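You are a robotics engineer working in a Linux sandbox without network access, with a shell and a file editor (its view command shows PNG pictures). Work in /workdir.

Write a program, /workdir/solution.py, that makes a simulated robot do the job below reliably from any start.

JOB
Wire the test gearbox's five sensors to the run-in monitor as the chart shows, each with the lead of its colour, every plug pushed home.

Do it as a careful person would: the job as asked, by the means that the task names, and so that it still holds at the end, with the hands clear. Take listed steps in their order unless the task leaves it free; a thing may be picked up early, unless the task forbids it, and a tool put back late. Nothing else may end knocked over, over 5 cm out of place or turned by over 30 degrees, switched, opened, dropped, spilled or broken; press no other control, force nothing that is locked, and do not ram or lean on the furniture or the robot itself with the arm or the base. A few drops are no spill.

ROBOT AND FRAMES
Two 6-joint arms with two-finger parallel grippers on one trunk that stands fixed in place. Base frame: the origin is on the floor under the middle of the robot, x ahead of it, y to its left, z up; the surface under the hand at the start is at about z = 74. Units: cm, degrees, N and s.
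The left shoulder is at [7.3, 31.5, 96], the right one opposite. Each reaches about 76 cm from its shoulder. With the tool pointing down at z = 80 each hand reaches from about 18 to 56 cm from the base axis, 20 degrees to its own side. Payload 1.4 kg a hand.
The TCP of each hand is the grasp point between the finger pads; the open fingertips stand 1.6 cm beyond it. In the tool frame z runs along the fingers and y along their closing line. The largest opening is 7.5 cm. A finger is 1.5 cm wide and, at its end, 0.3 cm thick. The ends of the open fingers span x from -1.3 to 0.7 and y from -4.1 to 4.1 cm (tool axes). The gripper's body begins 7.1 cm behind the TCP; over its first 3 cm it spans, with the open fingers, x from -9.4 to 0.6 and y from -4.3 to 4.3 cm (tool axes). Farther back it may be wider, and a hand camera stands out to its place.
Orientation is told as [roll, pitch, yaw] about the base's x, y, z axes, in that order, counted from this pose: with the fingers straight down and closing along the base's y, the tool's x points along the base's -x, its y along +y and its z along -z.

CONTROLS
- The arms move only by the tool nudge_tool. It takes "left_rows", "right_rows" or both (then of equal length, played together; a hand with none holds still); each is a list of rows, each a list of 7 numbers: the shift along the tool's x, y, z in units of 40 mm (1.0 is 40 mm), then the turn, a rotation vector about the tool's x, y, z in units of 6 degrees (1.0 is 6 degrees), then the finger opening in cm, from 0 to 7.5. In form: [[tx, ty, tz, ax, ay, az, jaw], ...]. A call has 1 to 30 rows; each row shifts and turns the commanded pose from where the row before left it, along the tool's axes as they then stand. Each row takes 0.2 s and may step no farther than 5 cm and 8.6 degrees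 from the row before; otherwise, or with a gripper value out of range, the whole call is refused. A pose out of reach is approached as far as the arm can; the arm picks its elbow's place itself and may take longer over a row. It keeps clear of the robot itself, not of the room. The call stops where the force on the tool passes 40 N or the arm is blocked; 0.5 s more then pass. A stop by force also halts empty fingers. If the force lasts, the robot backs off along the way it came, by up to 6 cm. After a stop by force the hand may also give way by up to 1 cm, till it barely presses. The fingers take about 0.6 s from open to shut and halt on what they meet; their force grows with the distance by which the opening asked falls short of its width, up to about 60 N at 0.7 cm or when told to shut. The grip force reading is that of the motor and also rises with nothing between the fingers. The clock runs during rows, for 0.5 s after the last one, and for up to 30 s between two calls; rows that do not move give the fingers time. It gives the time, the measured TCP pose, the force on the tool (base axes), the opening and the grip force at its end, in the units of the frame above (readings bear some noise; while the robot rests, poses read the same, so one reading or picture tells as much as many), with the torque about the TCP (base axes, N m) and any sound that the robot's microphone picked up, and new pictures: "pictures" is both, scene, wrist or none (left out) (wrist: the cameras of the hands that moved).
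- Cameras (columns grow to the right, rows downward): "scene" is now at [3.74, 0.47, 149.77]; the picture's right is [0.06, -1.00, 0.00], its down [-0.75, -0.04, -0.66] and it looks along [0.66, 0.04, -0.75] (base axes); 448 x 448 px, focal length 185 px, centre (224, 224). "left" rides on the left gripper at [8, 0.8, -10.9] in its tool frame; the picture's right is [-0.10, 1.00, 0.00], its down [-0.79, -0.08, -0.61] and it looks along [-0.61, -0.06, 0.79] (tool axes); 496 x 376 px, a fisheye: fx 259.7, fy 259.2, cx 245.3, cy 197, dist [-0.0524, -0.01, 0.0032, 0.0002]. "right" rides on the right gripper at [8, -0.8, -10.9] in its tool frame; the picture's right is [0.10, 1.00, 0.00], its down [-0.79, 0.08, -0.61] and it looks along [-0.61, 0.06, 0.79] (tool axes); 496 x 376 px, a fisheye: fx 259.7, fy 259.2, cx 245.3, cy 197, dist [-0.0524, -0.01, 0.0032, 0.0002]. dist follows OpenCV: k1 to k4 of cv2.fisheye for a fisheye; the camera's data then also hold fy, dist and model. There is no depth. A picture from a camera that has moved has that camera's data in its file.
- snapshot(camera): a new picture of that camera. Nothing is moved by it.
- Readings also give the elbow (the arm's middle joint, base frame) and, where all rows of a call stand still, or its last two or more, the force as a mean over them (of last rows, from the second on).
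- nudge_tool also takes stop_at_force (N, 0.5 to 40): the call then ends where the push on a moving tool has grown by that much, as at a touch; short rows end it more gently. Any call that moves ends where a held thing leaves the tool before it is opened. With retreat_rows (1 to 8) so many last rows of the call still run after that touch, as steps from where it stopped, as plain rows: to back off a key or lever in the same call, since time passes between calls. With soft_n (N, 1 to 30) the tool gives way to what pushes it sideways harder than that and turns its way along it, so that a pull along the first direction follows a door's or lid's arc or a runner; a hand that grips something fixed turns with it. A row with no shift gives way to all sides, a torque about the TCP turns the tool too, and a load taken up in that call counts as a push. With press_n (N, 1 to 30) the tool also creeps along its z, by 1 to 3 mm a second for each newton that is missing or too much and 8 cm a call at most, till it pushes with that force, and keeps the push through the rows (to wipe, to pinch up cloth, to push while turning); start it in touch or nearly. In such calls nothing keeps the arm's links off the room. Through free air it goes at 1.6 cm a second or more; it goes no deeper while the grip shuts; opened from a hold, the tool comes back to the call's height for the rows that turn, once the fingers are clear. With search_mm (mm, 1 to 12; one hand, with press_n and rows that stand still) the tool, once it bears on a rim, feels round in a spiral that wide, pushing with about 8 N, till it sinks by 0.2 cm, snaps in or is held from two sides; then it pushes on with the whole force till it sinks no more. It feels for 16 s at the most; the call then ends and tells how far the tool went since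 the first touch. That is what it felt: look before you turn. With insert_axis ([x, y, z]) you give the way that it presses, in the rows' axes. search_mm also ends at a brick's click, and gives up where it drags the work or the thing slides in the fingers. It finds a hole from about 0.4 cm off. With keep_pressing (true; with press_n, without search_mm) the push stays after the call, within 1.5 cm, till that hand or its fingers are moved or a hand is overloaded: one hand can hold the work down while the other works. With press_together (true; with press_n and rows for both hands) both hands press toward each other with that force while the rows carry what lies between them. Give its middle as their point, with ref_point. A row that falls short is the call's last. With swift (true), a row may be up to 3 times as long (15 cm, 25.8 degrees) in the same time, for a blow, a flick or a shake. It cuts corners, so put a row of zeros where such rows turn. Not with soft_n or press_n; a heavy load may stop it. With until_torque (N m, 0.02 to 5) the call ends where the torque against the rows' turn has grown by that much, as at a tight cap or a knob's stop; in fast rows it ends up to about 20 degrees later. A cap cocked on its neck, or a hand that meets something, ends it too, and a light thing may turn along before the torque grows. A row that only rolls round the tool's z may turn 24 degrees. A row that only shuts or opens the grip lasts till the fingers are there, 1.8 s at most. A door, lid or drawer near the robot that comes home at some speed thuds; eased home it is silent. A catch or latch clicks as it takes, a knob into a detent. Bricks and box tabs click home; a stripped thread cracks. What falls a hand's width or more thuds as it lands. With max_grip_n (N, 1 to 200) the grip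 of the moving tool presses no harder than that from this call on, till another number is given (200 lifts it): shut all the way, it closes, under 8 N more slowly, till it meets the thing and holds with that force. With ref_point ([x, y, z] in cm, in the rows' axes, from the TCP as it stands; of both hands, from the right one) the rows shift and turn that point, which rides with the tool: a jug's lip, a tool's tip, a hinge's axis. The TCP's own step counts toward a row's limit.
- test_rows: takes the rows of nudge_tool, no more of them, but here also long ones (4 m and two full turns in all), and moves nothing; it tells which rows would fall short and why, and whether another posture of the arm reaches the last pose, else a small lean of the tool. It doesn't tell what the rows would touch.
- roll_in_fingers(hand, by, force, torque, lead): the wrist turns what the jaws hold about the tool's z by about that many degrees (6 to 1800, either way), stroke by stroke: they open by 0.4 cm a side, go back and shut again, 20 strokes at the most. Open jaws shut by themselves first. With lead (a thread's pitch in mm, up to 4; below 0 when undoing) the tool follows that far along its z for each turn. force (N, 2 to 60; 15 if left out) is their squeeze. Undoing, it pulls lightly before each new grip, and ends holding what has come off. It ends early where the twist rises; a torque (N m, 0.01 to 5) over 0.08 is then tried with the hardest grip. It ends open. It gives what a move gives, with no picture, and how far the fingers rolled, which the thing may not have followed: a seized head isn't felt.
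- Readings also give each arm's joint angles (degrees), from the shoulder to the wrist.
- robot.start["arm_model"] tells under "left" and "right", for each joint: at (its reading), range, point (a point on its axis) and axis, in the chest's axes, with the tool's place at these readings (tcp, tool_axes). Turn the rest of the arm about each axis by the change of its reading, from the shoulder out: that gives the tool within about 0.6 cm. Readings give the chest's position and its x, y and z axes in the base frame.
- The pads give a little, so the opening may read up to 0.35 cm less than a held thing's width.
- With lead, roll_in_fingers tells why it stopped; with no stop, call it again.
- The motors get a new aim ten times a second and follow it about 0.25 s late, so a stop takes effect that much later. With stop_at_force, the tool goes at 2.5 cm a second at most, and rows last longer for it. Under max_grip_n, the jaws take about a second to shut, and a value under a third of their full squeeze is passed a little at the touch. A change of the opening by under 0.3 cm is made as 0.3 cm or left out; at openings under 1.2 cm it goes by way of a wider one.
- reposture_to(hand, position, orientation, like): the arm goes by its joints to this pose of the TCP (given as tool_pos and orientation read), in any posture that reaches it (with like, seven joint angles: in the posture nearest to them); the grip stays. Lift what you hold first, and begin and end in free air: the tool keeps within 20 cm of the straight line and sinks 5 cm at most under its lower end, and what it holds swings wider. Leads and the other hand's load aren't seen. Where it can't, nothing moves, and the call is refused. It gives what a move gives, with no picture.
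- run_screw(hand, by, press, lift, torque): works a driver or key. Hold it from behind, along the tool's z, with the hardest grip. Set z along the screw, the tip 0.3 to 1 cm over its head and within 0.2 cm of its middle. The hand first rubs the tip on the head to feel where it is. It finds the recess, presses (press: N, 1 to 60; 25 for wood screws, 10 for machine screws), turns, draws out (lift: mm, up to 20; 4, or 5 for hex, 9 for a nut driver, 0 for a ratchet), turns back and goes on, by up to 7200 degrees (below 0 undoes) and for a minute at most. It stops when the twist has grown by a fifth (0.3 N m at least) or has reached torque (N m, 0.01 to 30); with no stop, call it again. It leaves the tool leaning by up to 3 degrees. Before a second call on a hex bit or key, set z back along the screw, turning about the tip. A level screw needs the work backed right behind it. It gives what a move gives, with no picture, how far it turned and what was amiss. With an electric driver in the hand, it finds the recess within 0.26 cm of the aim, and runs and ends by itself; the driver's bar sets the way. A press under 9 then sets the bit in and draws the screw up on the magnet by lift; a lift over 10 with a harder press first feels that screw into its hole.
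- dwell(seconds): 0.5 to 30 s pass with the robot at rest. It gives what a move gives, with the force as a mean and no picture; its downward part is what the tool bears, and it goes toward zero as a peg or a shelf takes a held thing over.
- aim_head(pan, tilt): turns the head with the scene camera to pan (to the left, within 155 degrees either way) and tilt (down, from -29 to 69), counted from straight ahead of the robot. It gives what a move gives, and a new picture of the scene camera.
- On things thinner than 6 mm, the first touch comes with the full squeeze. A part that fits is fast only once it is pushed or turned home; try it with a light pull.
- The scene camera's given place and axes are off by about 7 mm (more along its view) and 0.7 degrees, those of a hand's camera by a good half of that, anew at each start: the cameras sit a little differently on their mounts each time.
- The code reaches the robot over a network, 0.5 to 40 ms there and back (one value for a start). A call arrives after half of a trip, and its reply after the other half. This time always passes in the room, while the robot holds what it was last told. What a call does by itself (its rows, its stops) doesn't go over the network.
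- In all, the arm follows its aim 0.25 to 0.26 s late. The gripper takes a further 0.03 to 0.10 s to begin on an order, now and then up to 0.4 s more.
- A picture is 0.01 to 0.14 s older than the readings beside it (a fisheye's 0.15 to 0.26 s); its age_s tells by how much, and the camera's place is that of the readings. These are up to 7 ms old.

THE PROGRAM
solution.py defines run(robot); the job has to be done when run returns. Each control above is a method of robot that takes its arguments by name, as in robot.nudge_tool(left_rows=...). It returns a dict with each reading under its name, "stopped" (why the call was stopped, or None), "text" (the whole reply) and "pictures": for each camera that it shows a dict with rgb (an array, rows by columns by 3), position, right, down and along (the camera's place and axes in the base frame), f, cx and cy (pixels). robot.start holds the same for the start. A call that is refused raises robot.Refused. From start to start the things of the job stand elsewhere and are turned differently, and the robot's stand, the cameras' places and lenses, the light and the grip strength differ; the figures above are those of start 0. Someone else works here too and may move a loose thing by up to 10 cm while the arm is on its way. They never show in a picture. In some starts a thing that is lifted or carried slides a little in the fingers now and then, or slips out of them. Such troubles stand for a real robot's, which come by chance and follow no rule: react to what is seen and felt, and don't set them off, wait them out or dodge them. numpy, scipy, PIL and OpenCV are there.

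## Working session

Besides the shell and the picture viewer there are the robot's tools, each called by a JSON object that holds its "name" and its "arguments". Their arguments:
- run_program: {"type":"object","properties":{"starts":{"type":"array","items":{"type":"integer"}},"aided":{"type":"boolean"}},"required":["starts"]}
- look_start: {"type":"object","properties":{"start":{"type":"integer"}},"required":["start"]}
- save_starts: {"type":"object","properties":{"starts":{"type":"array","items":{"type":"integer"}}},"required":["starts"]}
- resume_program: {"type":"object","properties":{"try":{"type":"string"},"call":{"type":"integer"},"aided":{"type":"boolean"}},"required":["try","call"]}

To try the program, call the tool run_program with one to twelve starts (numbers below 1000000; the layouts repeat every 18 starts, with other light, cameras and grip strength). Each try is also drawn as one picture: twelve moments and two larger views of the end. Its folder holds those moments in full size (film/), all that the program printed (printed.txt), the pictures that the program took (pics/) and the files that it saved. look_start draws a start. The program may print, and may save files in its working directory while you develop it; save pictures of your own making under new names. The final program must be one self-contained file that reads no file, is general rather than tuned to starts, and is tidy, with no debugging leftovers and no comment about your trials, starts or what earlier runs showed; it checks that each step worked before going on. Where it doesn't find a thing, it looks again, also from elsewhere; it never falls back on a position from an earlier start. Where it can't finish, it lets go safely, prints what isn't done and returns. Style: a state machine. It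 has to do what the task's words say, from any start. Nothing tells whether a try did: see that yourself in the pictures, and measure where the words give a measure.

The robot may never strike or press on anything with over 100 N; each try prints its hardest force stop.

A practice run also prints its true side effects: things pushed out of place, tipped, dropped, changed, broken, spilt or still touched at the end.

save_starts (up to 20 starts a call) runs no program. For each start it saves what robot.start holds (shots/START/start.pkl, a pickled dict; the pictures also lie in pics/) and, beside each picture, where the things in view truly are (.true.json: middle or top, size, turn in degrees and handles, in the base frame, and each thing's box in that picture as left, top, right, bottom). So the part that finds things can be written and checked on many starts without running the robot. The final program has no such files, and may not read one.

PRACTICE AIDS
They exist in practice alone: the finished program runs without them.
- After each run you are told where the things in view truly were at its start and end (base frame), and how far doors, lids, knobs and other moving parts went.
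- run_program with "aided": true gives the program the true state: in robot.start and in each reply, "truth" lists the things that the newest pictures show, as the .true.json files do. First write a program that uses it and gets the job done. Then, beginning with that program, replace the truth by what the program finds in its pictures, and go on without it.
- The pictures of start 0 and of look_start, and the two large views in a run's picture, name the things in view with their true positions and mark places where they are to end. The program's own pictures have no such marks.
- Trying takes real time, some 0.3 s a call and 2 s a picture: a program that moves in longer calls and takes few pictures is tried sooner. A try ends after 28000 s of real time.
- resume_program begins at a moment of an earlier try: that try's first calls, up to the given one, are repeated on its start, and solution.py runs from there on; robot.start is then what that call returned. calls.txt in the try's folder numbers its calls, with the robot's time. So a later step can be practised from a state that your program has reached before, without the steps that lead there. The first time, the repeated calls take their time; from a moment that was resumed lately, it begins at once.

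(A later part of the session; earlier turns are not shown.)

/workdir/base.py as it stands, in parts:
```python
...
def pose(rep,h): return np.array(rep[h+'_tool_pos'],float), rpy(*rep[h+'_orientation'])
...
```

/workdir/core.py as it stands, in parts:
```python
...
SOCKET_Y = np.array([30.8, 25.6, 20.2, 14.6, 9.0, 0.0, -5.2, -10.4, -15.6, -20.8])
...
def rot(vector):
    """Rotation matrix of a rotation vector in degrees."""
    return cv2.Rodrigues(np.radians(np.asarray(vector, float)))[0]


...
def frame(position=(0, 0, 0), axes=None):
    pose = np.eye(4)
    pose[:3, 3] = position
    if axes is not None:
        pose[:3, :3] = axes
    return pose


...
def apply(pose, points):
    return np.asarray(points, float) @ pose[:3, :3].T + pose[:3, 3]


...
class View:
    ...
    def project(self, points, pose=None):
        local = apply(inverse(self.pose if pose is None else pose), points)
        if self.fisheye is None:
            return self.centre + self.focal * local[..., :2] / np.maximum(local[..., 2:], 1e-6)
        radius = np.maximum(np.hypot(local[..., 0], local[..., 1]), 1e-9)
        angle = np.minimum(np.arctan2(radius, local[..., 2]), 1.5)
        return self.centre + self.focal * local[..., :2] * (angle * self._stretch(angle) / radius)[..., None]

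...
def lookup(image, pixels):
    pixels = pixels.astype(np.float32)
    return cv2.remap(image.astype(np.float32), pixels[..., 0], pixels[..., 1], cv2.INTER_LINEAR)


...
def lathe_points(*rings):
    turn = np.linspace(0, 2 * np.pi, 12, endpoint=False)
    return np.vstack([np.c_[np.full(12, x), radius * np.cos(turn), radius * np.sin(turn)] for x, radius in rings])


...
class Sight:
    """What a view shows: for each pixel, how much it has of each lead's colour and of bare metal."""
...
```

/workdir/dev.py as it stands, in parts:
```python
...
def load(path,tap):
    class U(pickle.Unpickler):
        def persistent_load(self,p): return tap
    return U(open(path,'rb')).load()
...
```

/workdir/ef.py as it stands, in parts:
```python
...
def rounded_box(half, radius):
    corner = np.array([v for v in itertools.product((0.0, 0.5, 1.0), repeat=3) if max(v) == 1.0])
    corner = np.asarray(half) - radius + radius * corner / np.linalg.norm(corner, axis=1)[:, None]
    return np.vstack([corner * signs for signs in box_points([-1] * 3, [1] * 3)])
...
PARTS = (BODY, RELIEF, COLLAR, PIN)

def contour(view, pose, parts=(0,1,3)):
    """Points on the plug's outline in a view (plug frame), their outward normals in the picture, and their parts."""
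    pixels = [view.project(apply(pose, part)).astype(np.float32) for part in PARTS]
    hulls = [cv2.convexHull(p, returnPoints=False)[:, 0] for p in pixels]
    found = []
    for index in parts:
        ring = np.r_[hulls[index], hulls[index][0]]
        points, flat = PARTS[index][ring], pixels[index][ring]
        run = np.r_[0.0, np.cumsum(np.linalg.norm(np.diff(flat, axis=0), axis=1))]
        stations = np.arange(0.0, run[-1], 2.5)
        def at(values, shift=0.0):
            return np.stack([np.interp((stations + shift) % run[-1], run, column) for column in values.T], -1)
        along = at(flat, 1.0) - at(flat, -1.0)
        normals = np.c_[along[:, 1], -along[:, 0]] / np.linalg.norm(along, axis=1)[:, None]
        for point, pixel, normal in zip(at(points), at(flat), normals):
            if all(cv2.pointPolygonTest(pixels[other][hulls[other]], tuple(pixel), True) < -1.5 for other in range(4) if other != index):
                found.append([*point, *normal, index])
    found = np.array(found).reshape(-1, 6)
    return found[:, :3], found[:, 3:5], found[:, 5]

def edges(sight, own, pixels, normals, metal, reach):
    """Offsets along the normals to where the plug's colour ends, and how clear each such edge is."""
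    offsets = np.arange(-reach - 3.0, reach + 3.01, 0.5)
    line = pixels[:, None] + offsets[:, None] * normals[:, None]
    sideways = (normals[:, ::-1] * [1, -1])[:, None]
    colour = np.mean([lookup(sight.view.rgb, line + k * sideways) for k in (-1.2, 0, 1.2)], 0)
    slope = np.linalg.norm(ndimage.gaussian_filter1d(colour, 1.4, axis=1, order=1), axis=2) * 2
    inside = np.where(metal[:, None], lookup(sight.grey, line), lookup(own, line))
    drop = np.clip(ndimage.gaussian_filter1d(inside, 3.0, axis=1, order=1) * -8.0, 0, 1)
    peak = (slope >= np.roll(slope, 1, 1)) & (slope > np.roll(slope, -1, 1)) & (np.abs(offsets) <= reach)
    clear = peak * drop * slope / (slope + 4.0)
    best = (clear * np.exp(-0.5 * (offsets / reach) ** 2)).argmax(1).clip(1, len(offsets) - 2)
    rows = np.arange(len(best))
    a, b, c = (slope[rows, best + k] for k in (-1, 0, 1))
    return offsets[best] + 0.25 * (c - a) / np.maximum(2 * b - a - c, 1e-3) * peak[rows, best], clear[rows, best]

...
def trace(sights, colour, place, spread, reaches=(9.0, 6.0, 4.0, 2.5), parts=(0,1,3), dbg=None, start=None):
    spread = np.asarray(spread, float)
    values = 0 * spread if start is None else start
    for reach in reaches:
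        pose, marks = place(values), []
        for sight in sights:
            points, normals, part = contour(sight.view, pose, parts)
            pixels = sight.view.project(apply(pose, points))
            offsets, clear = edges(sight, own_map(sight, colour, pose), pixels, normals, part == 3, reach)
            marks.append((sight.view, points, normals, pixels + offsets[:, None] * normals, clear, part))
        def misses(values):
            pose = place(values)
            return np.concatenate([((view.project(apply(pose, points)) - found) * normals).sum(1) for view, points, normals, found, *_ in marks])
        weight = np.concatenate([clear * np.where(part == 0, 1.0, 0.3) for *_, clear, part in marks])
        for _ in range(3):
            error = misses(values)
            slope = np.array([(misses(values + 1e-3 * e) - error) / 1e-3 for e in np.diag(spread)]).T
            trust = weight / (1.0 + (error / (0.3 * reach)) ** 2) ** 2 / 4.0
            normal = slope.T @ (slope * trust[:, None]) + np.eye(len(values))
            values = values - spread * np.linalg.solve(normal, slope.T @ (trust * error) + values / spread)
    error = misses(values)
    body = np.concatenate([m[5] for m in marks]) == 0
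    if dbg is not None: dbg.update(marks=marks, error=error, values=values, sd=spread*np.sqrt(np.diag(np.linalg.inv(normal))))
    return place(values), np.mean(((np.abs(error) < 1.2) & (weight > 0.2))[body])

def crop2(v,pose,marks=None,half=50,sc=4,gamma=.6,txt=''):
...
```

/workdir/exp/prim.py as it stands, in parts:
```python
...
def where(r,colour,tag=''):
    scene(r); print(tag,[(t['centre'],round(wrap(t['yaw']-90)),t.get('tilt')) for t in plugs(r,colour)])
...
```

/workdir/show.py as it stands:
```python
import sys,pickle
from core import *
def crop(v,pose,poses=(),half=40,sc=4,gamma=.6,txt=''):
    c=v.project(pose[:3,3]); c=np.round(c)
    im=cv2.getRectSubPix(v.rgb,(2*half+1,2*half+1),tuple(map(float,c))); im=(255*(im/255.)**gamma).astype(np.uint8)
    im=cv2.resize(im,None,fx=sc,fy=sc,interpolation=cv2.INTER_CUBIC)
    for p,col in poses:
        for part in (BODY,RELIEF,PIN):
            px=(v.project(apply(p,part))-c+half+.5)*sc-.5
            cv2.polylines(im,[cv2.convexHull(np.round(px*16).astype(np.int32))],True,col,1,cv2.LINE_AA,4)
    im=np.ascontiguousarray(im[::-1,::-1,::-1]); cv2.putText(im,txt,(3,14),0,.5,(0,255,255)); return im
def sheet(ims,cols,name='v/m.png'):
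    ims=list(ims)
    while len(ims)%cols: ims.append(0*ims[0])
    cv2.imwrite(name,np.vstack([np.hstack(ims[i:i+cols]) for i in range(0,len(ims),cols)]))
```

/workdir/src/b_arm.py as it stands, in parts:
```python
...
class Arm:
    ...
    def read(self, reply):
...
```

View /workdir/v/m.png

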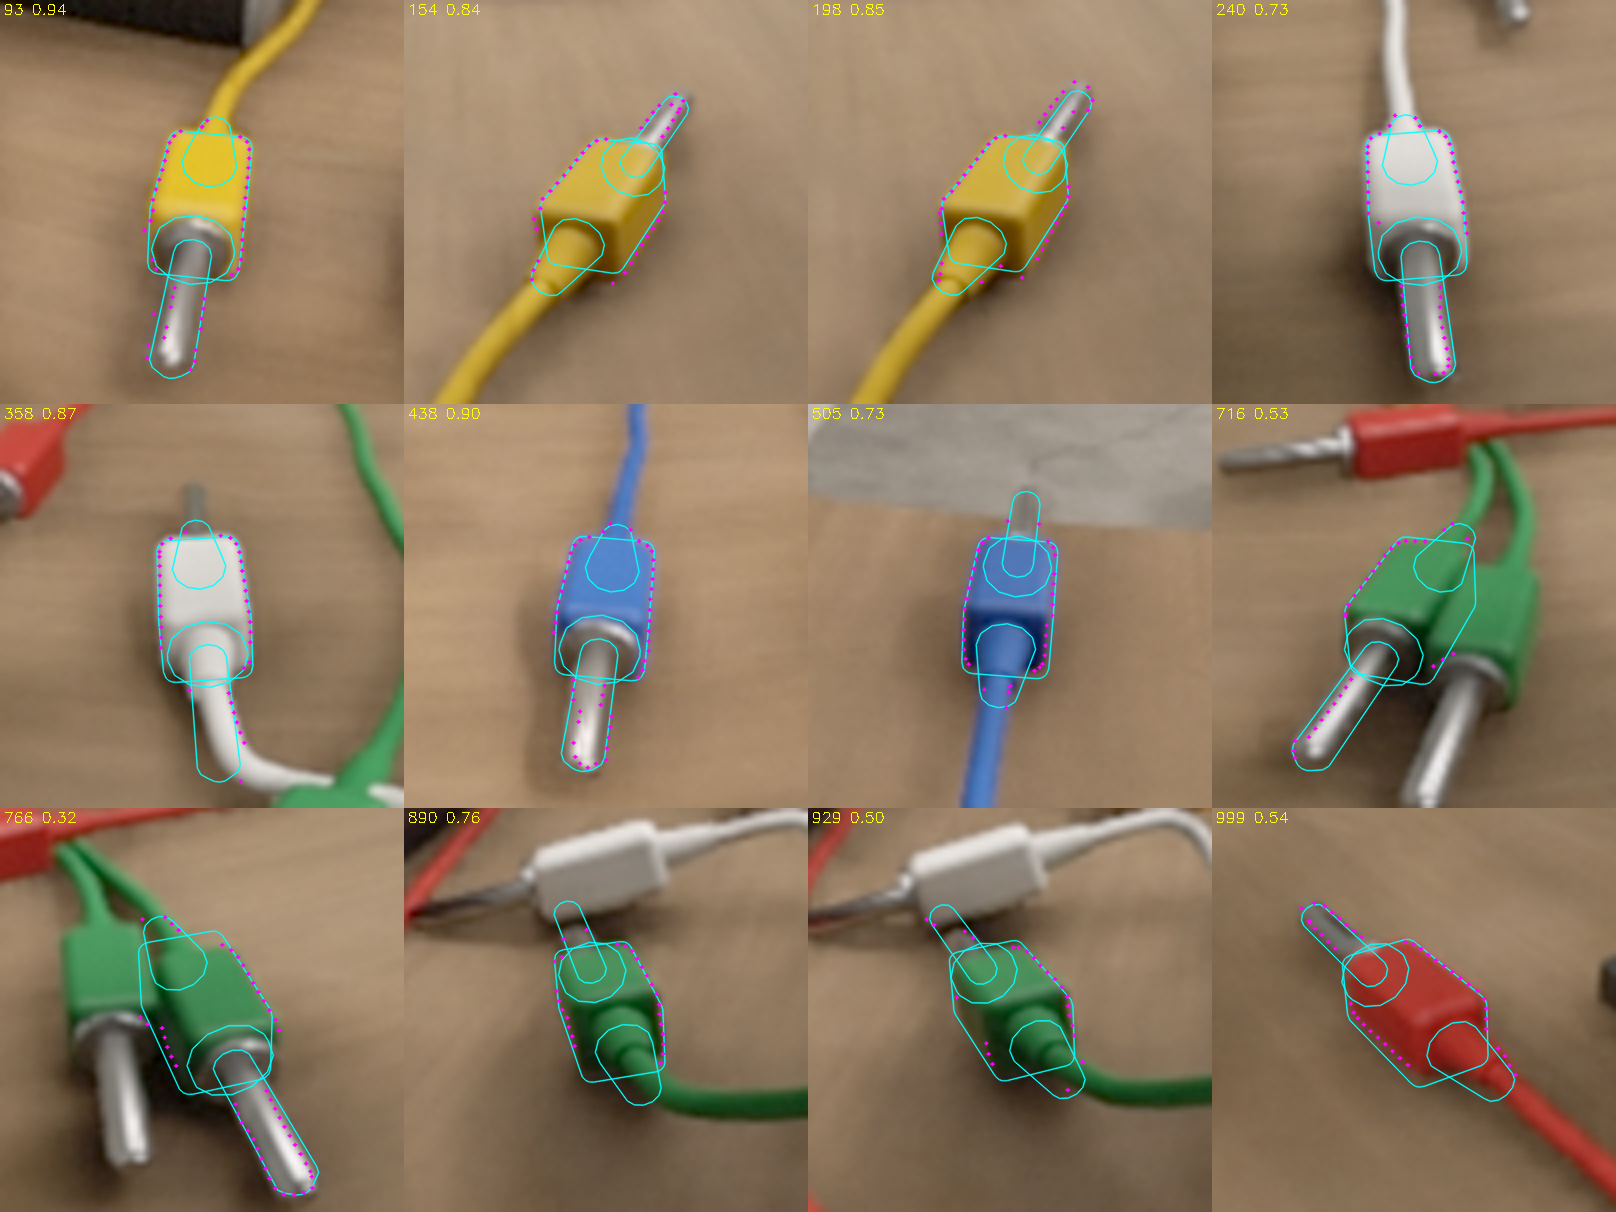

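```bash
cd /workdir; python - <<'E'
import re
s=open('ef.py').read()
s=s.replace("colour = np.mean([lookup(sight.view.rgb, line + k * sideways) for k in (-1.2, 0, 1.2)], 0)\n    slope = np.linalg.norm(ndimage.gaussian_filter1d(colour, 1.4, axis=1, order=1), axis=2) * 2",
"colour = np.mean([lookup(sight.view.rgb, line + k * sideways) for k in (-1.2, 0, 1.2)], 0)\n    slope = np.linalg.norm(ndimage.gaussian_filter1d(colour, 1.4, axis=1, order=1), axis=2) * 2\n    lin = np.linalg.norm(ndimage.gaussian_filter1d(colour ** G[0], 1.4, axis=1, order=1), axis=2)")
s=s.replace("peak = (slope >= np.roll(slope, 1, 1)) & (slope > np.roll(slope, -1, 1))","peak = (lin >= np.roll(lin, 1, 1)) & (lin > np.roll(lin, -1, 1))")
s=s.replace("a, b, c = (slope[rows","a, b, c = (lin[rows")
s=s.replace("order=1) * -8.0, 0, 1)","order=1) * -14.0, 0, 1)")
s=s.replace("** 2) ** 2 / 4.0","** 2) ** 2 * G[1] / (0.3 * reach) ** 2")
s=s.replace("def contour","G=[1.0,1.0]\ndef contour")
open('ef.py','w').write(s)
E
cat > v1.py <<'E'
import sys,time; sys.path.insert(0,'/workdir')
from show import sheet,pickle
from ef import *
np.set_printoptions(precision=2,suppress=True,linewidth=200)
D=pickle.load(open(f'data/022_start0.pkl','rb'))
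ims=[]
for d in D:
    if d['tag']=='hover' and d['words'][1]>.6:
        p=d['words'][0]; v=d['views'][-1]; S=Sight(v); g={}; t0=time.time()
        T=[t for t in v.truth if t['name']==d['colour']+' plug']; t=min(T,key=lambda t:np.linalg.norm(t['centre']-p[:3,3]))
        out=[]
        for gam in (1,2.2):
            G[0]=gam
            q,sh=trace([S],d['colour'],lambda x:p@frame(x[:3],rot(x[3:])),[1.5,.3,1.5,3,3,6],dbg=g,reaches=(5,4,2.5,2.5,2.5))
            c=np.array(t['centre'])-1.6*q[:3,0]+[0,0,.04]
            out.append(f"dist {np.linalg.norm(q[:3,3]-v.pose[:3,3])-np.linalg.norm(c-v.pose[:3,3]):5.2f} sh {sh:.2f} rot {g['values'][3:]}")
        print(d['n'],d['hand'][0],d['colour'],int(d['forward']),c,t['tilt'],*out,g['sd'][[0,4]])
        ims.append(crop2(v,q,g['marks'][0],txt=f"{d['n']} {sh:.2f}"))
sheet(ims[2::3][:12],4)
E
python v1.py
```

```text
59 r yellow 0 [ 39.18 -28.55  74.7 ] 90 dist  0.51 sh 0.87 rot [ 0.85 -2.16  1.76] dist  0.77 sh 0.97 rot [ 0.48 -1.29  2.08] [0.29 2.16]
76 r yellow 0 [ 39.27 -28.81  74.7 ] 90 dist  0.69 sh 0.93 rot [ 0.92 -1.41  2.  ] dist  0.91 sh 0.90 rot [ 0.2  -1.36  2.42] [0.31 1.71]
93 r yellow 0 [ 40.17 -28.7   74.7 ] 90 dist  0.69 sh 0.93 rot [ 0.79 -1.68  0.76] dist  0.98 sh 0.97 rot [-0.04 -1.29  0.8 ] [0.32 1.78]
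110 r yellow 0 [ 40.87 -28.68  74.73] 90 dist  0.54 sh 0.93 rot [ 0.54 -1.87  1.74] dist  0.91 sh 0.93 rot [ 0.96 -0.18  1.66] [0.26 2.14]
132 l yellow 1 [ 37.6  -27.12  74.69] 90 dist  1.10 sh 0.96 rot [-0.29 -1.52  0.6 ] dist  1.19 sh 0.89 rot [-0.33 -1.8   0.8 ] [0.22 1.5 ]
143 l yellow 1 [ 37.62 -27.13  74.69] 90 dist  1.25 sh 0.88 rot [-0.3  -2.01  0.58] dist  1.50 sh 0.85 rot [-0.53 -1.7   1.  ] [0.28 2.07]
154 l yellow 1 [ 37.6  -27.11  74.72] 90 dist  1.14 sh 0.93 rot [-0.22 -1.46  0.59] dist  1.46 sh 0.77 rot [-0.51 -0.62  1.18] [0.3  1.62]
165 l yellow 1 [ 37.64 -27.14  74.66] 90 dist  1.18 sh 0.96 rot [-0.28 -2.1   0.58] dist  1.24 sh 0.96 rot [-0.24 -2.89  0.24] [0.22 1.6 ]
176 l yellow 1 [ 37.59 -27.11  74.76] 90 dist  1.16 sh 0.93 rot [ 0.12 -1.05  0.2 ] dist  1.73 sh 0.81 rot [-0.8   0.65  1.31] [0.27 1.68]
187 l yellow 1 [ 37.61 -27.12  74.68] 90 dist  1.19 sh 0.92 rot [-0.38 -1.65  0.54] dist  1.27 sh 0.89 rot [-0.15 -2.12  0.35] [0.23 1.54]
198 l yellow 1 [ 37.63 -27.13  74.68] 90 dist  1.11 sh 0.93 rot [-0.01 -1.47  0.95] dist  1.21 sh 0.96 rot [ 0.   -2.07  0.83] [0.24 1.87]
209 l yellow 1 [ 37.65 -27.15  74.68] 90 dist  1.19 sh 0.89 rot [-0.36 -1.26  0.41] dist  1.24 sh 0.93 rot [-0.27 -2.23 -0.2 ] [0.24 1.72]
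220 l yellow 1 [ 37.62 -27.13  74.7 ] 90 dist  1.15 sh 0.92 rot [-0.33 -2.51  0.59] dist  1.49 sh 0.74 rot [-0.8  -1.58  1.23] [0.3  2.02]
231 l yellow 1 [ 37.63 -27.13  74.67] 90 dist  1.16 sh 0.93 rot [-0.91 -0.89  1.09] dist  1.14 sh 0.89 rot [-0.54 -2.61  0.64] [0.24 1.79]
240 l white 0 [37.9  54.99 74.73] 90 dist  0.74 sh 0.83 rot [-0.46 -1.98 -0.21] dist  1.42 sh 0.83 rot [-0.21 -0.49 -0.09] [0.25 1.46]
258 l white 0 [36.04 56.87 74.73] 90 dist  0.44 sh 0.74 rot [-0.26 -2.07  0.25] dist  1.14 sh 0.80 rot [-0.2  -0.52  0.45] [0.25 1.47]
271 l white 0 [36.04 56.87 74.75] 90 dist  0.65 sh 0.74 rot [-0.54 -1.68 -0.87] dist  1.46 sh 0.76 rot [-0.73  0.36 -0.63] [0.29 1.84]
294 l white 1 [39.31 26.7  74.76] 90 dist  1.02 sh 0.93 rot [ 1.69  0.55 -0.28] dist  1.54 sh 0.89 rot [ 0.82  0.71 -1.07] [0.3  1.89]
358 l white 0 [46.88 42.26 74.73] 90 dist -1.54 sh 0.90 rot [-0.64 -1.23 -1.72] dist -0.75 sh 0.93 rot [-0.5  -0.48 -1.59] [0.25 2.27]
385 l white 1 [48.72 51.73 76.32] 90 dist  1.80 sh 0.87 rot [-0.34 -0.24 -0.99] dist  2.34 sh 0.86 rot [-1.56 -0.86 -1.22] [0.28 2.15]
388 l white 1 [48.72 51.75 76.34] 90 dist  1.45 sh 0.82 rot [-2.29  0.67  0.94] dist  2.12 sh 0.88 rot [-0.9  -0.17  1.98] [0.2  1.82]
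421 r blue 0 [ 35.93 -46.88  74.72] 90 dist  0.06 sh 0.93 rot [ 1.28 -1.4  -0.01] dist  0.66 sh 0.85 rot [ 0.11 -0.74  1.66] [0.34 1.6 ]
438 r blue 0 [ 37.42 -42.3   74.71] 90 dist  0.20 sh 0.93 rot [ 1.21 -1.1  -0.07] dist  0.62 sh 0.82 rot [ 1.1  -1.11  0.97] [0.33 1.49]
461 r blue 1 [ 54.45 -42.2   74.72] 90 dist  1.34 sh 1.00 rot [ 0.09  0.45 -1.61] dist  1.24 sh 0.96 rot [ 0.37 -0.71 -2.01] [0.29 1.81]
479 r blue 0 [34.69  5.9  75.27] 72 dist -0.04 sh 0.94 rot [ 0.44  1.96 -0.07] dist  0.11 sh 0.81 rot [ 1.16  1.1  -0.16] [0.29 1.91]
482 r blue 0 [34.69  5.9  75.26] 72 dist -0.02 sh 0.94 rot [1.62 1.02 1.57] dist -0.13 sh 0.89 rot [0.77 0.72 1.85] [0.19 2.05]
505 r blue 1 [ 43.05 -51.1   74.78] 90 dist  2.17 sh 1.00 rot [-0.84  0.37 -0.85] dist  1.51 sh 0.79 rot [-1.15  1.37  0.8 ] [0.34 2.5 ]
564 r blue 0 [ 52.75 -40.3   74.7 ] 90 dist  0.65 sh 0.84 rot [-1.22 -1.62 -0.81] dist  0.78 sh 0.52 rot [-0.09 -1.48 -0.97] [0.45 2.02]
581 r blue 1 [ 46.65 -48.37  74.96] 90 dist  2.63 sh 1.00 rot [3.5  0.46 0.76] dist  1.88 sh 0.74 rot [2.07 0.56 0.48] [0.31 1.86]
807 l green 1 [47.78 44.47 74.83] 90 dist  1.66 sh 1.00 rot [0.71 0.46 0.29] dist  0.71 sh 0.97 rot [ 0.78 -0.2   0.27] [0.33 2.23]
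856 l green 1 [44.2  45.82 74.77] 83 dist  1.15 sh 0.87 rot [ 0.91  0.78 -0.88] dist -0.01 sh 0.76 rot [ 0.4   0.95 -0.6 ] [0.27 2.24]
890 l green 1 [40.08 -6.53 74.96] 78 dist  2.16 sh 0.78 rot [-0.71  0.73 -0.91] dist  1.60 sh 0.76 rot [-0.02  0.6   0.02] [0.39 2.6 ]
902 l green 1 [40.02 -6.56 74.96] 78 dist  1.85 sh 0.64 rot [-0.54  0.29 -1.17] dist  1.78 sh 0.56 rot [-1.03  0.68 -0.81] [0.41 2.43]
905 l green 1 [40.22 -6.45 74.97] 78 dist  1.49 sh 0.87 rot [-0.36  0.71 -1.77] dist  0.80 sh 0.90 rot [-0.96  0.95 -1.78] [0.31 2.68]
917 l green 1 [40.04 -6.55 74.98] 78 dist  1.84 sh 0.56 rot [-0.82  0.89  0.37] dist  1.99 sh 0.52 rot [-0.97  1.41  0.42] [0.45 2.47]
929 l green 1 [40.06 -6.54 74.97] 78 dist  2.15 sh 0.56 rot [-0.76  1.09  1.27] dist  1.90 sh 0.64 rot [-0.98  1.18  0.84] [0.38 2.53]
941 l green 1 [40.07 -6.54 74.97] 78 dist  2.23 sh 0.79 rot [-0.94  1.31  0.3 ] dist  1.77 sh 0.52 rot [-0.74  0.96  0.45] [0.49 2.48]
999 l red 1 [45.75 33.3  74.74] 90 dist  1.07 sh 0.89 rot [-0.83 -0.1  -0.71] dist  0.79 sh 0.81 rot [-0.83 -0.11 -0.75] [0.26 1.83]
1008 l red 0 [45.78 33.3  74.76] 90 dist  0.84 sh 0.90 rot [ 0.47 -0.27 -0.79] dist  1.23 sh 0.64 rot [ 0.84  0.55 -0.64] [0.39 2.2 ]
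1035 l red 1 [49.81 44.18 74.72] 90 dist  1.47 sh 1.00 rot [-0.24  1.24  0.17] dist  0.76 sh 0.60 rot [ 0.46 -0.87  0.24] [0.44 1.93]
1082 l red 1 [40.6  45.29 74.82] 90 dist  1.54 sh 0.90 rot [ 2.01  0.16 -0.26] dist  0.20 sh 0.50 rot [-0.32 -0.76  0.24] [0.44 1.67]
```

View /workdir/v/m.png

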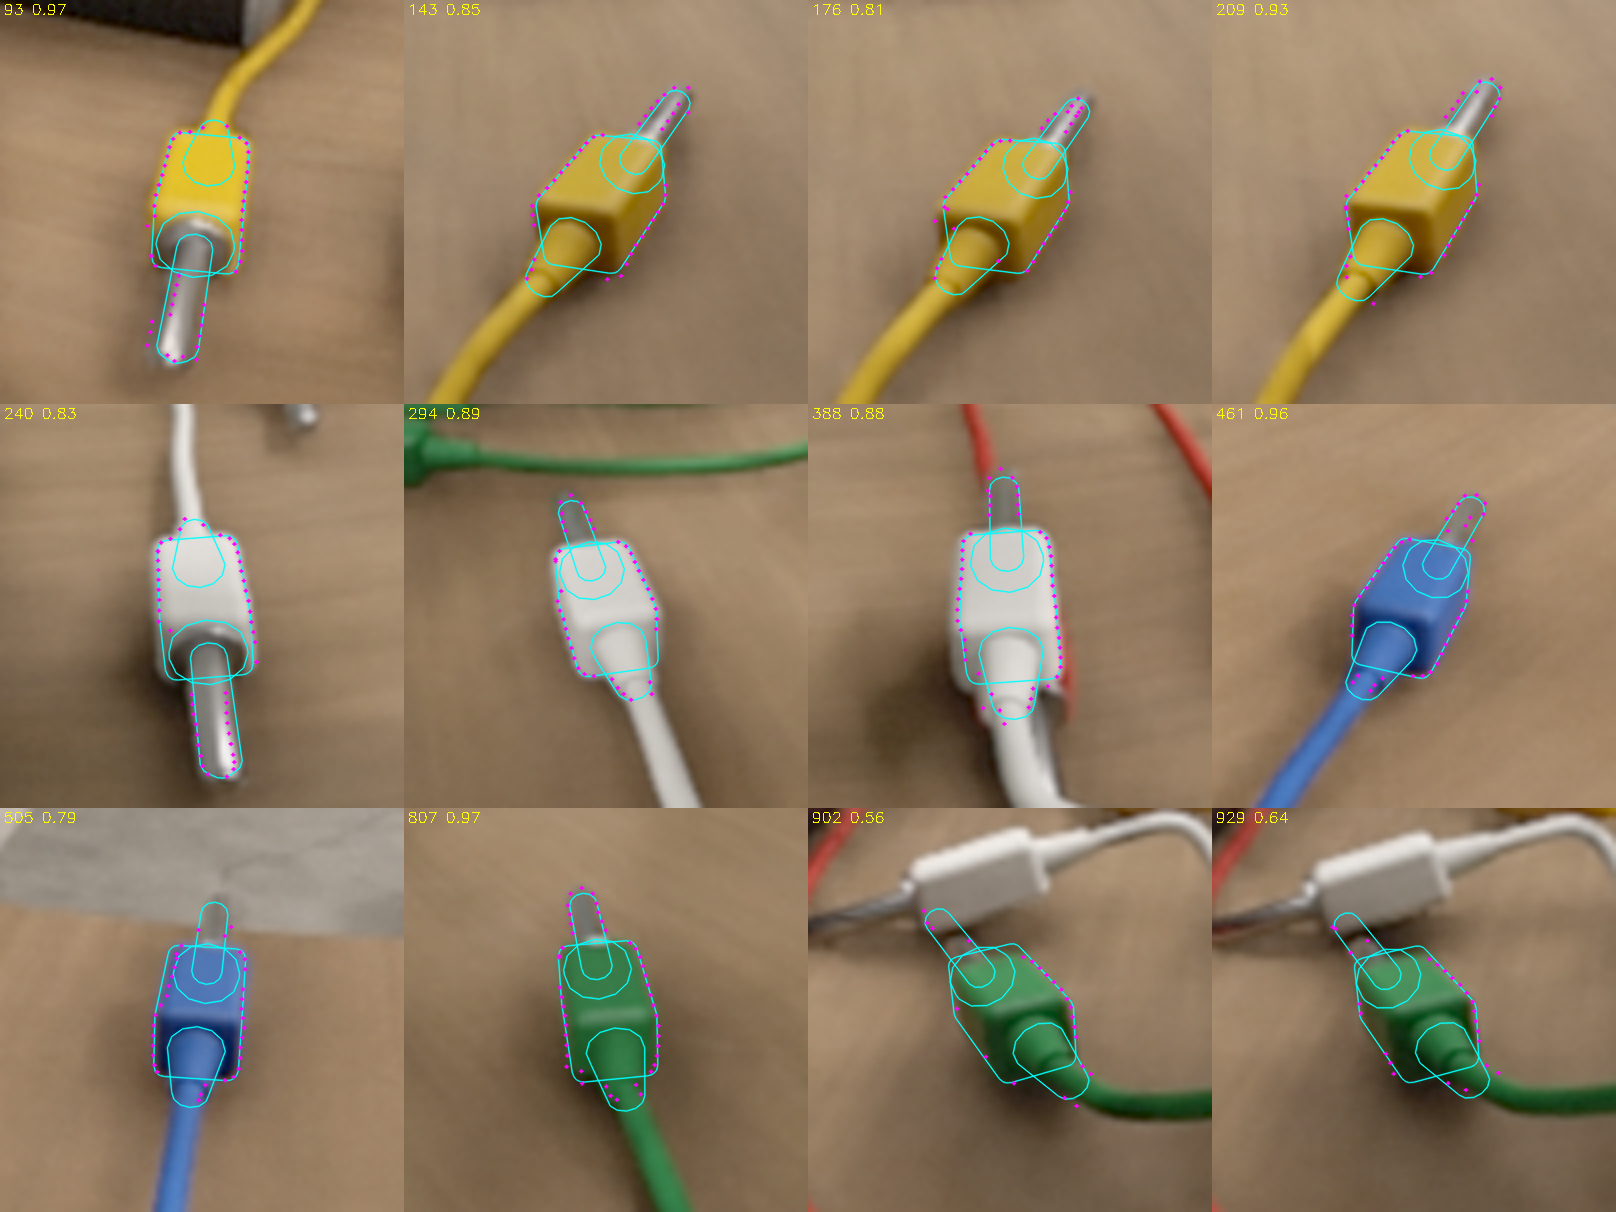

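```bash
cd /workdir; cat > v2.py <<'E'
import sys,time; sys.path.insert(0,'/workdir')
from show import sheet,pickle
import ef
from ef import *
from scipy.optimize import least_squares as lsq
np.set_printoptions(precision=3,suppress=True,linewidth=200)
D=pickle.load(open(f'data/022_start0.pkl','rb'))
cases=[]
for d in D:
    v=d['views'][-1]
    T=[t for t in v.truth if t['name']==d['colour']+' plug'] if d['colour'] else []
    if d['tag']=='low' and d['n'] in (62,79,96,113,243,261,274,297,424,441,464,508,584,810,1011,1038,1085,1002):
        p=d['seen']; t=min(T,key=lambda t:np.linalg.norm(t['centre']-p[:3,3]))
        cases.append(dict(n=d['n'],S=[Sight(x) for x in d['views']],colour=d['colour'],p=p,spread=[.6,.6,.6,2,2,5],fw=d['forward']))
    if d['tag']=='seat':
        h=d['stand']@frame([-1.6,SOCKET_Y[d['socket']],5]); t=min(T,key=lambda t:np.linalg.norm(t['centre']-h[:3,3]))
        print(d['n'],d['colour'],t['centre'],t['tilt'],t['yaw'],(h@frame([1.6,0,0]))[:3,3],d['words'][1:])
def setdims(m):
    w,rear,front,r,tip,rr0,rr1,rl,pr=m
    ef.BODY=rounded_box([(front+rear)/2,w,w],r)+[(front-rear)/2,0,0]
    ef.RELIEF=lathe_points((-rear,rr0),(-rl,rr1)); ef.PIN=lathe_points((1.6,pr),(tip-.2,pr),(tip,.15))
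    ef.PARTS=(ef.BODY,ef.RELIEF,ef.COLLAR,ef.PIN)
m0=np.array([.75,1.4,1.4,.2,4.6,.5,.3,2.8,.3])
def cost(m,show=False):
    setdims(m); tot=0; ims=[]
    for c in cases:
        g={}; p=c['p']
        q,sh=trace(c['S'],c['colour'],lambda x:p@frame(x[:3],rot(x[3:])),c['spread'],dbg=g,reaches=(3,2.5) if 'x' in c else (12,9,6,4,3,2.5),start=c.get('x'))
        if 'x' not in c: c['x']=g['values']
        w=np.concatenate([k[4] for k in g['marks']]); e=g['error']
        tot+=np.sum(w*(np.minimum(e**2,2.25)-2.25))/len(w)
        if show:
            print(c['n'],c['colour'],c['fw'],g['values'],round(sh,2)); ims+=[crop2(s.view,q,k,txt=f"{c['n']}") for s,k in zip(c['S'],g['marks'])]
    if show: sheet([ims[i] for i in (0,1,8,9,14,15,18,19,20,21,22,23,26,27,30,31)],4)
    return tot
print(cost(m0))
m=m0.copy()
for it in range(3):
    for k,st in enumerate([.02,.1,.1,.05,.1,.04,.04,.15,.03]):
        xs=m[k]+st*np.arange(-2,3); cs=[cost(np.r_[m[:k],x,m[k+1:]]) for x in xs]
        a=np.polyfit(xs,cs,2); m[k]=np.clip(-a[1]/2/a[0],xs[0],xs[-1]) if a[0]>0 else xs[np.argmin(cs)]
    for c in cases: c.pop('x')
    print(m,cost(m))
cost(m,True)
E
time python v2.py
```

```text
337 white [47.4, 6.0, 79.0] 91 -90.0 [48.314  5.74  79.   ] (array([-0.519,  0.034,  0.009]), np.float32(0.855605))
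341 white [47.4, 6.0, 79.0] 91 -90.0 [48.318  5.734 79.   ] (array([-0.56 ,  0.043,  0.004]), np.float32(0.8695781))
351 white [48.0, 6.0, 79.0] 91 -90.0 [48.318  5.733 79.   ] (array([0.048, 0.016, 0.004]), np.float32(0.87976885))
413 white [44.6, -21.7, 76.0] 75 136.0 [ 47.875 -24.123  79.   ] (array([ 2.564,  0.002, -0.   ]), np.float32(0.92305577))
543 blue [47.0, -18.6, 79.0] 91 -90.0 [ 47.943 -18.941  79.   ] (array([-1.201, -0.021,  0.01 ]), np.float32(0.99196476))
547 blue [47.0, -18.6, 79.0] 91 -90.0 [ 47.943 -18.943  79.   ] (array([-1.235, -0.005,  0.009]), np.float32(0.9896995))
557 blue [48.0, -18.6, 79.0] 91 -90.0 [ 47.942 -18.944  79.   ] (array([-0.286, -0.039,  0.007]), np.float32(0.98826545))
660 blue [46.8, 17.2, 79.0] 90 91.0 [48.52  16.872 79.   ] (array([-1.205, -0.088, -0.005]), np.float32(0.98300123))
665 blue [46.8, 17.2, 79.0] 90 91.0 [48.527 16.874 79.   ] (array([-1.185, -0.065, -0.016]), np.float32(0.98843586))
675 blue [46.9, 17.2, 79.0] 90 5.0 [48.525 16.878 79.   ] (array([-1.081, -0.021, -0.003]), np.float32(0.97371495))
679 blue [46.9, 17.2, 79.0] 90 5.0 [48.522 16.878 79.   ] (array([-1.069, -0.025, -0.003]), np.float32(0.9694766))
689 blue [48.0, 17.2, 79.0] 91 -41.0 [48.524 16.877 79.   ] (array([-0.11 ,  0.004,  0.005]), np.float32(0.98378134))
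835 green [46.7, 11.6, 79.0] 90 -30.0 [48.411 11.29  79.   ] (array([-1.203,  0.056, -0.003]), np.float32(0.9671004))
839 green [46.7, 11.6, 79.0] 90 -30.0 [48.41  11.291 79.   ] (array([-1.218,  0.048,  0.003]), np.float32(0.96991575))
849 green [48.0, 11.6, 79.0] 91 -35.0 [48.409 11.292 79.   ] (array([-0.01 ,  0.026,  0.006]), np.float32(0.9838354))
880 green [40.9, -7.9, 74.9] 78 128.0 [48.166 -3.299 79.   ] (array([ 8.231, -0.077,  0.012]), np.float32(0.0))
965 green [45.4, -3.0, 74.9] 77 91.0 [48.154 -3.283 79.   ] (array([ 8.327, -0.121,  0.008]), np.float32(0.0))
1061 red [47.7, 22.6, 79.0] 91 -90.0 [48.534 22.326 79.   ] (array([-0.47 ,  0.047, -0.003]), np.float32(0.9774432))
1065 red [47.7, 22.6, 79.0] 91 -90.0 [48.54 22.32 79.  ] (array([-0.429,  0.025,  0.002]), np.float32(0.9748136))
1075 red [48.0, 22.6, 79.0] 91 -90.0 [48.534 22.324 79.   ] (array([-0.15 ,  0.032,  0.002]), np.float32(0.9753636))
1113 red [48.0, -8.2, 79.0] 90 -125.0 [48.066 -8.476 79.   ] (array([-0.108,  0.051,  0.011]), np.float32(0.97722304))
-16.439566181415532
[0.71  1.453 1.345 0.199 4.4   0.503 0.238 2.856 0.263] -18.04503298174145
[0.715 1.446 1.204 0.227 4.2   0.583 0.194 2.838 0.269] -18.51765862864361
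[0.719 1.462 1.111 0.235 4.094 0.663 0.173 2.794 0.271] -18.711828070593253
62 yellow False [ 0.057 -0.039 -0.217  0.345 -0.309  0.735] 0.89
79 yellow False [-0.068 -0.065 -0.304 -0.001  0.518  0.339] 0.76
96 yellow False [ 0.364 -0.005 -0.091 -0.161  0.074 -0.796] 0.7
113 yellow False [-0.091 -0.053 -0.311 -0.063 -0.637  0.082] 0.68
243 white False [ 0.484  0.016  0.088 -0.847  0.086 -0.583] 0.9
261 white False [-0.02  -0.058 -0.162 -0.314  0.927  0.54 ] 0.63
274 white False [ 0.616 -0.011  0.134 -0.66   0.848 -1.095] 0.72
297 white True [-0.256  0.002  0.055 -0.687  0.031 -0.52 ] 0.8
424 blue False [ 0.502 -0.037 -0.218  1.39   0.615 -1.059] 0.81
441 blue False [ 0.741 -0.043 -0.144  1.381 -0.544 -0.329] 0.83
464 blue True [ 0.767  0.118 -0.408 -0.804 -0.874 -2.66 ] 0.95
508 blue True [ 0.476 -0.1   -0.165  0.231 -1.021 -0.322] 0.56
584 blue True [ 0.1   -0.015 -0.147  1.312  0.299 -0.12 ] 0.78
810 green True [-0.107 -0.037 -0.084 -0.099  0.021  0.823] 0.75
1011 red False [ 1.065 -0.02   0.178  1.074  0.327 -0.908] 0.48
1038 red True [ 0.339  0.01  -0.059  0.417 -1.972  0.239] 0.96
1085 red True [ 0.248 -0.106 -0.153 -0.244  0.77  -0.896] 0.77
real	0m30.412s
user	0m30.234s
sys	0m0.368s
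```

View /workdir/v/m.png

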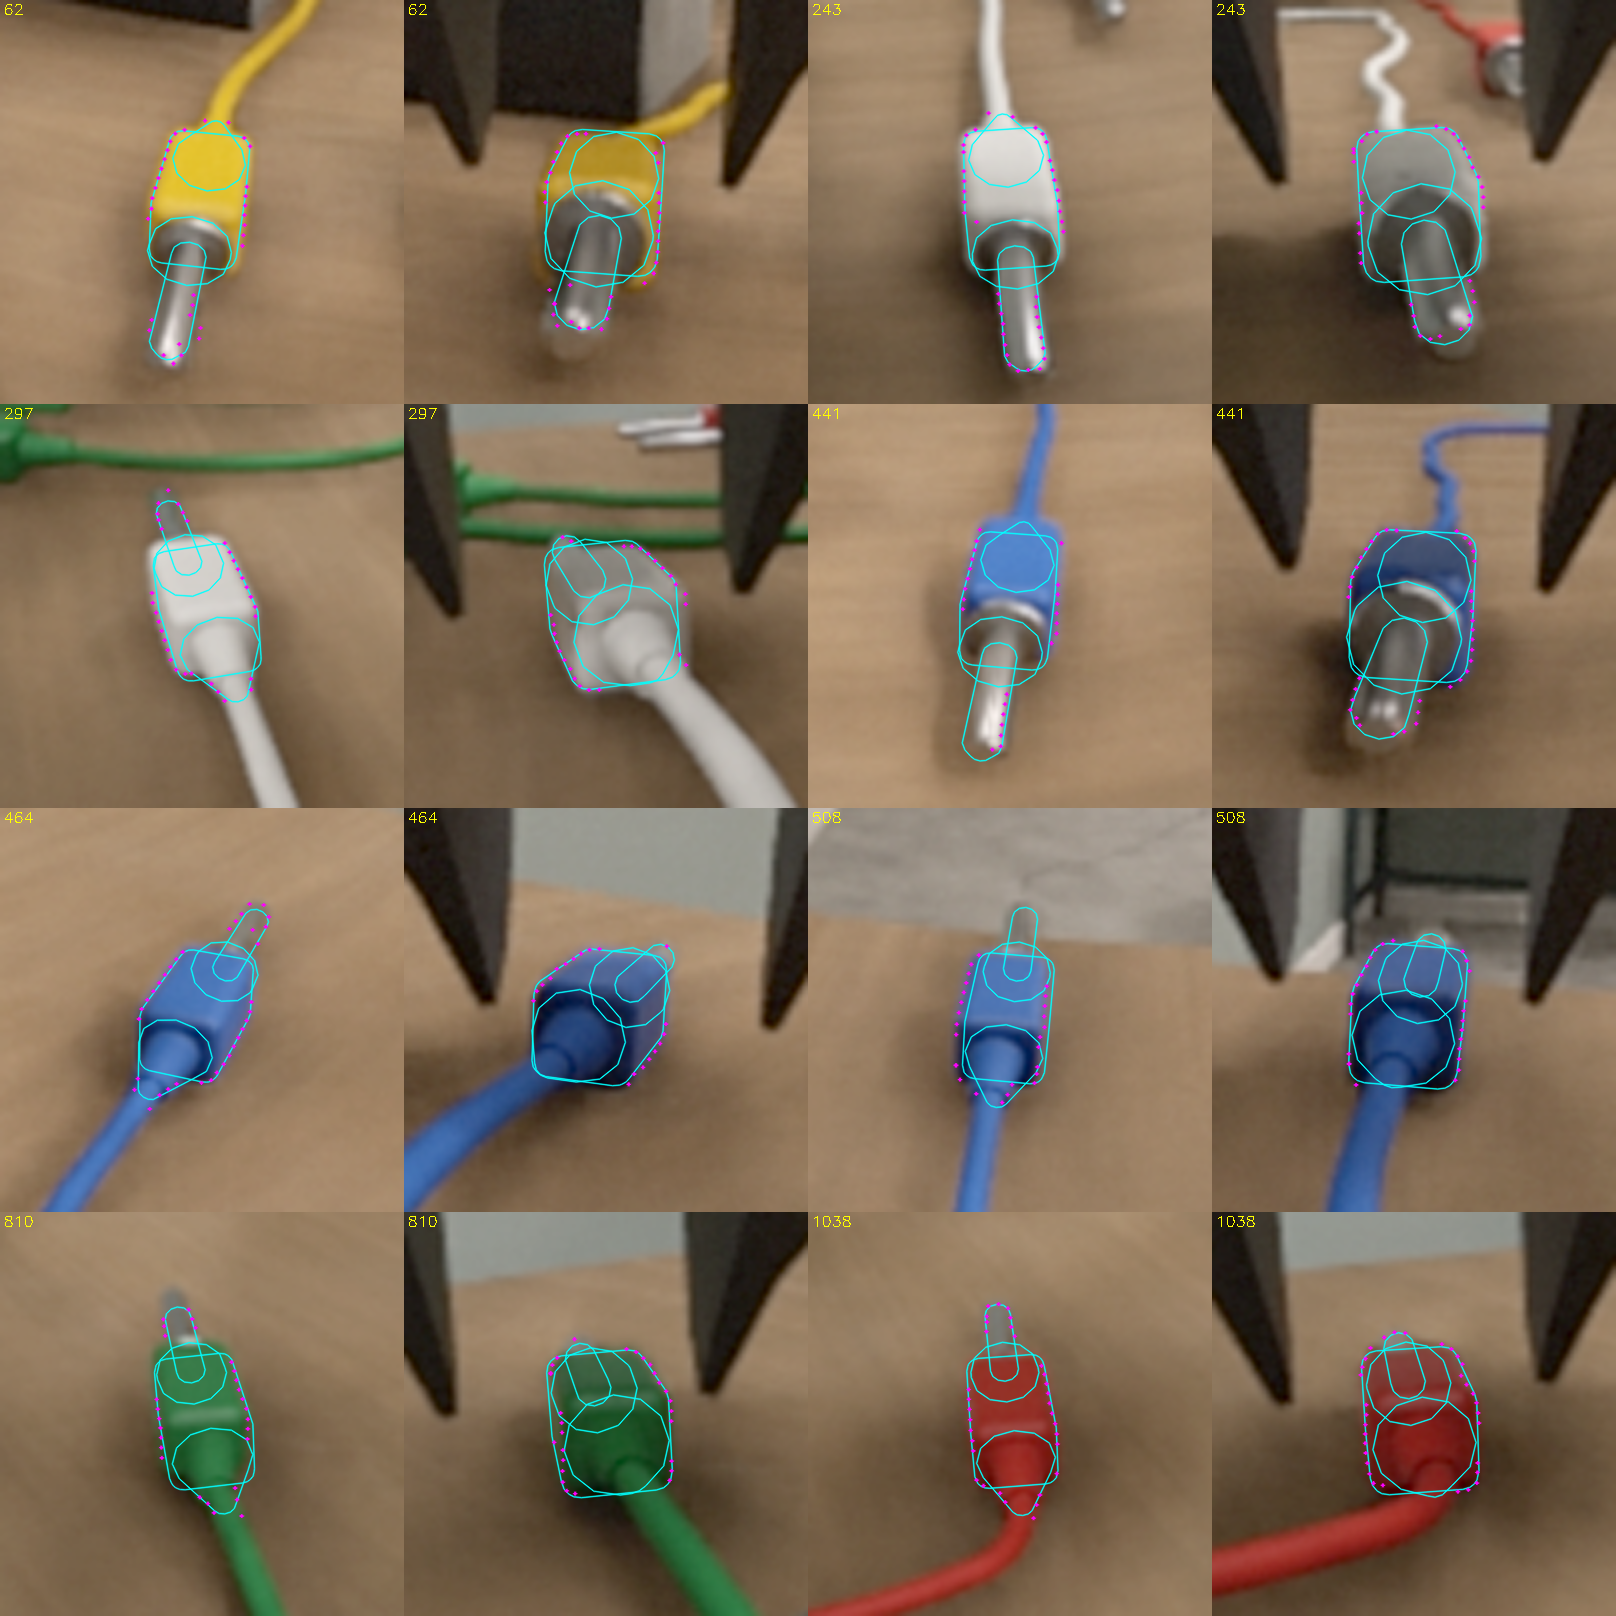

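```bash
cd /workdir; cat > v2.py <<'E'
import sys,time; sys.path.insert(0,'/workdir')
from show import sheet,pickle
import ef
from ef import *
from scipy.optimize import least_squares as lsq
from scipy.sparse import lil_matrix
np.set_printoptions(precision=3,suppress=True,linewidth=200)
D=pickle.load(open(f'data/022_start0.pkl','rb'))
cases=[]
for d in D:
    v=d['views'][-1]
    T=[t for t in v.truth if t['name']==d['colour']+' plug'] if d['colour'] else []
    if d['tag']=='low' and d['n'] in (62,96,243,274,297,424,441,464,508,810,1011,1038,1085,1002):
        p=d['seen']; t=min(T,key=lambda t:np.linalg.norm(t['centre']-p[:3,3]))
        c=np.array(t['centre'])-1.6*p[:3,0]; c[2]=74.75
        for k,x in enumerate(d['views']):
            cases.append(dict(n=d['n'],S=Sight(x),colour=d['colour'],p=p,spread=[.6,.6,.6,2,2,5],true=c,sd=.35 if d['hand']=='left' else .8,low=k))
    if d['tag']=='seat' and d['n'] in (337,351,543,557,689,849,1061,1075,1113):
        h=d['stand']@frame([-1.6,SOCKET_Y[d['socket']],5]); t=min(T,key=lambda t:np.linalg.norm(t['centre']-h[:3,3]))
        h=h@frame([t['centre'][0]-48.0,0,0])
        cases.append(dict(n=d['n'],S=Sight(v),colour=d['colour'],p=h,spread=[.3,.2,.2,10,1,1],true=h[:3,3],sd=.08,low=0,seat=1))
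def parts(m):
    w,rear,front,r,tip,rr0,rr1,rl,pr=m
    return (rounded_box([(front+rear)/2,w,w],r)+[(front-rear)/2,0,0],lathe_points((-rear,rr0),(-rl,rr1)),ef.COLLAR,lathe_points((1.6,pr),(tip-.2,pr),(tip,.15)))
m=m0=np.array([.72,1.4,1.4,.2,4.6,.47,.28,2.8,.3])
for it in range(3):
    ef.PARTS=parts(m); ef.BODY=ef.PARTS[0]
    for c in cases:
        g={}; p=c['p']
        q,sh=trace([c['S']],c['colour'],lambda x:p@frame(x[:3],rot(x[3:])),c['spread'],dbg=g,reaches=(3,2.5) if 'x' in c else (12,9,6,4,3,2.5),start=c.get('x'),parts=(0,1) if 'seat' in c else (0,1,3))
        c['x']=g['values']; c['m']=g['marks'][0]; c['sh']=sh
    def res(z):
        P=parts(z[:9]); out=[(z[:9]-m0)/[.1,.2,.2,.1,.2,.05,.05,.2,.05]]
        for i,c in enumerate(cases):
            x=z[9+6*i:15+6*i]; q=c['p']@frame(x[:3],rot(x[3:])); v,_,n,f,w,part=c['m']; e=np.zeros(len(n))
            for k in (0,1,3):
                s=part==k
                if s.any(): e[s]=(n[s]@v.project(apply(q,P[k])).T).max(1)-(n[s]*f[s]).sum(1)
            out+=[e*np.sqrt(w)/.9*np.where(part==0,1,.6),x[3:]/c['spread'][3:]]
            if c['low']: out.append((q[:3,3]-prev)/.13)
            else: out.append((q[:3,3]-c['true'])/c['sd'])
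            prev=q[:3,3]
        return np.concatenate(out)
    z=np.r_[m,np.concatenate([c['x'] for c in cases])]
    r=lsq(res,z,loss='soft_l1',max_nfev=12,x_scale='jac'); z=r.x; m=z[:9]; print(m,r.cost)
    for i,c in enumerate(cases): c['x']=z[9+6*i:15+6*i]
ims=[]; ef.PARTS=parts(m)
for c in cases:
    x=c['x']; q=c['p']@frame(x[:3],rot(x[3:])); print(c['n'],c['colour'],c['low'],q[:3,3]-c['true'],x[3:],round(c['sh'],2))
    ims.append(crop2(c['S'].view,q,c['m'],txt=f"{c['n']}"))
sheet([ims[i] for i in (0,1,4,5,8,9,14,15,18,19,20,21,24,25,29,33)],4)
E
time python v2.py
```

```text
[0.728 1.424 1.453 0.301 4.514 0.439 0.237 2.862 0.267] 130.95411782499315
[0.732 1.413 1.491 0.308 4.455 0.435 0.232 2.902 0.268] 128.58764167910783
[0.732 1.407 1.482 0.306 4.387 0.436 0.219 2.97  0.267] 138.91647182034396
62 yellow 0 [-0.427 -0.223 -0.017] [0.169 0.995 1.119] 0.96
62 yellow 1 [-0.52  -0.149 -0.167] [1.447 0.201 0.889] 0.79
96 yellow 0 [-0.17  -0.227 -0.162] [ 0.194 -0.163  0.77 ] 0.96
96 yellow 1 [-0.272 -0.118 -0.278] [ 0.773  0.748 -0.143] 0.72
243 white 0 [0.197 0.502 0.153] [-1.252 -0.859 -0.466] 0.92
243 white 1 [0.124 0.51  0.119] [ 0.837 -0.126 -0.122] 0.77
274 white 0 [0.138 0.366 0.187] [-1.2   -1.274 -1.227] 0.88
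274 white 1 [0.087 0.451 0.193] [-0.562 -0.337 -1.199] 0.79
297 white 0 [-0.069  0.195  0.057] [ 1.002  0.247 -0.939] 0.92
297 white 1 [ 0.057  0.113 -0.056] [ 1.771  0.203 -0.536] 0.97
337 white 0 [0.004 0.043 0.005] [3.899 0.026 0.05 ] 0.81
351 white 0 [-0.026  0.02  -0.021] [ 1.08  -0.177 -0.226] 0.88
424 blue 0 [-0.953 -0.99  -0.045] [ 1.099 -0.176 -0.928] 0.96
424 blue 1 [-1.035 -0.946 -0.198] [ 0.624  0.387 -0.46 ] 0.82
441 blue 0 [-0.767 -0.808 -0.018] [ 0.706  0.519 -0.923] 1.0
441 blue 1 [-0.837 -0.736 -0.18 ] [ 1.639 -0.776  0.133] 0.79
464 blue 0 [-0.987 -1.312 -0.299] [-0.562 -0.433 -1.776] 0.96
464 blue 1 [-1.026 -1.274 -0.401] [ 0.488  0.052 -1.878] 0.85
508 blue 0 [-1.494 -1.41  -0.231] [-0.067  0.287 -0.155] 1.0
508 blue 1 [-1.622 -1.434 -0.192] [ 0.376 -2.166  0.165] 0.83
543 blue 0 [-0.018 -0.005 -0.023] [-2.631  0.048  0.04 ] 1.0
557 blue 0 [-0.007 -0.023 -0.013] [-1.566  0.101 -0.115] 1.0
689 blue 0 [-0.011  0.003 -0.024] [ 0.529  0.045 -0.232] 0.84
810 green 0 [ 0.398  0.357 -0.196] [-0.253 -1.002  0.61 ] 0.96
810 green 1 [ 0.523  0.333 -0.224] [0.101 0.09  0.081] 0.76
849 green 0 [-0.    -0.002 -0.027] [-1.534  0.004 -0.358] 0.86
1011 red 0 [-0.287 -0.14  -0.138] [ 0.77   0.624 -0.805] 0.93
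1011 red 1 [-0.023 -0.132 -0.263] [-0.477 -1.196 -0.241] 0.82
1038 red 0 [ 0.153  0.263 -0.154] [ 0.049 -0.093  0.216] 1.0
1038 red 1 [ 0.157  0.257 -0.083] [ 0.404 -1.751 -0.292] 0.89
1061 red 0 [-0.008  0.021 -0.013] [ 1.742  0.122 -0.068] 1.0
1075 red 0 [-0.022  0.012 -0.023] [1.95  0.035 0.184] 0.96
1085 red 0 [ 0.282  0.187 -0.222] [ 1.143 -0.471 -0.182] 0.86
1085 red 1 [ 0.247  0.096 -0.227] [ 0.264  0.901 -0.896] 0.89
1113 red 0 [-0.005  0.063  0.016] [ 4.237  0.031 -0.34 ] 0.96
real	0m32.319s
user	0m35.484s
sys	0m0.440s
```

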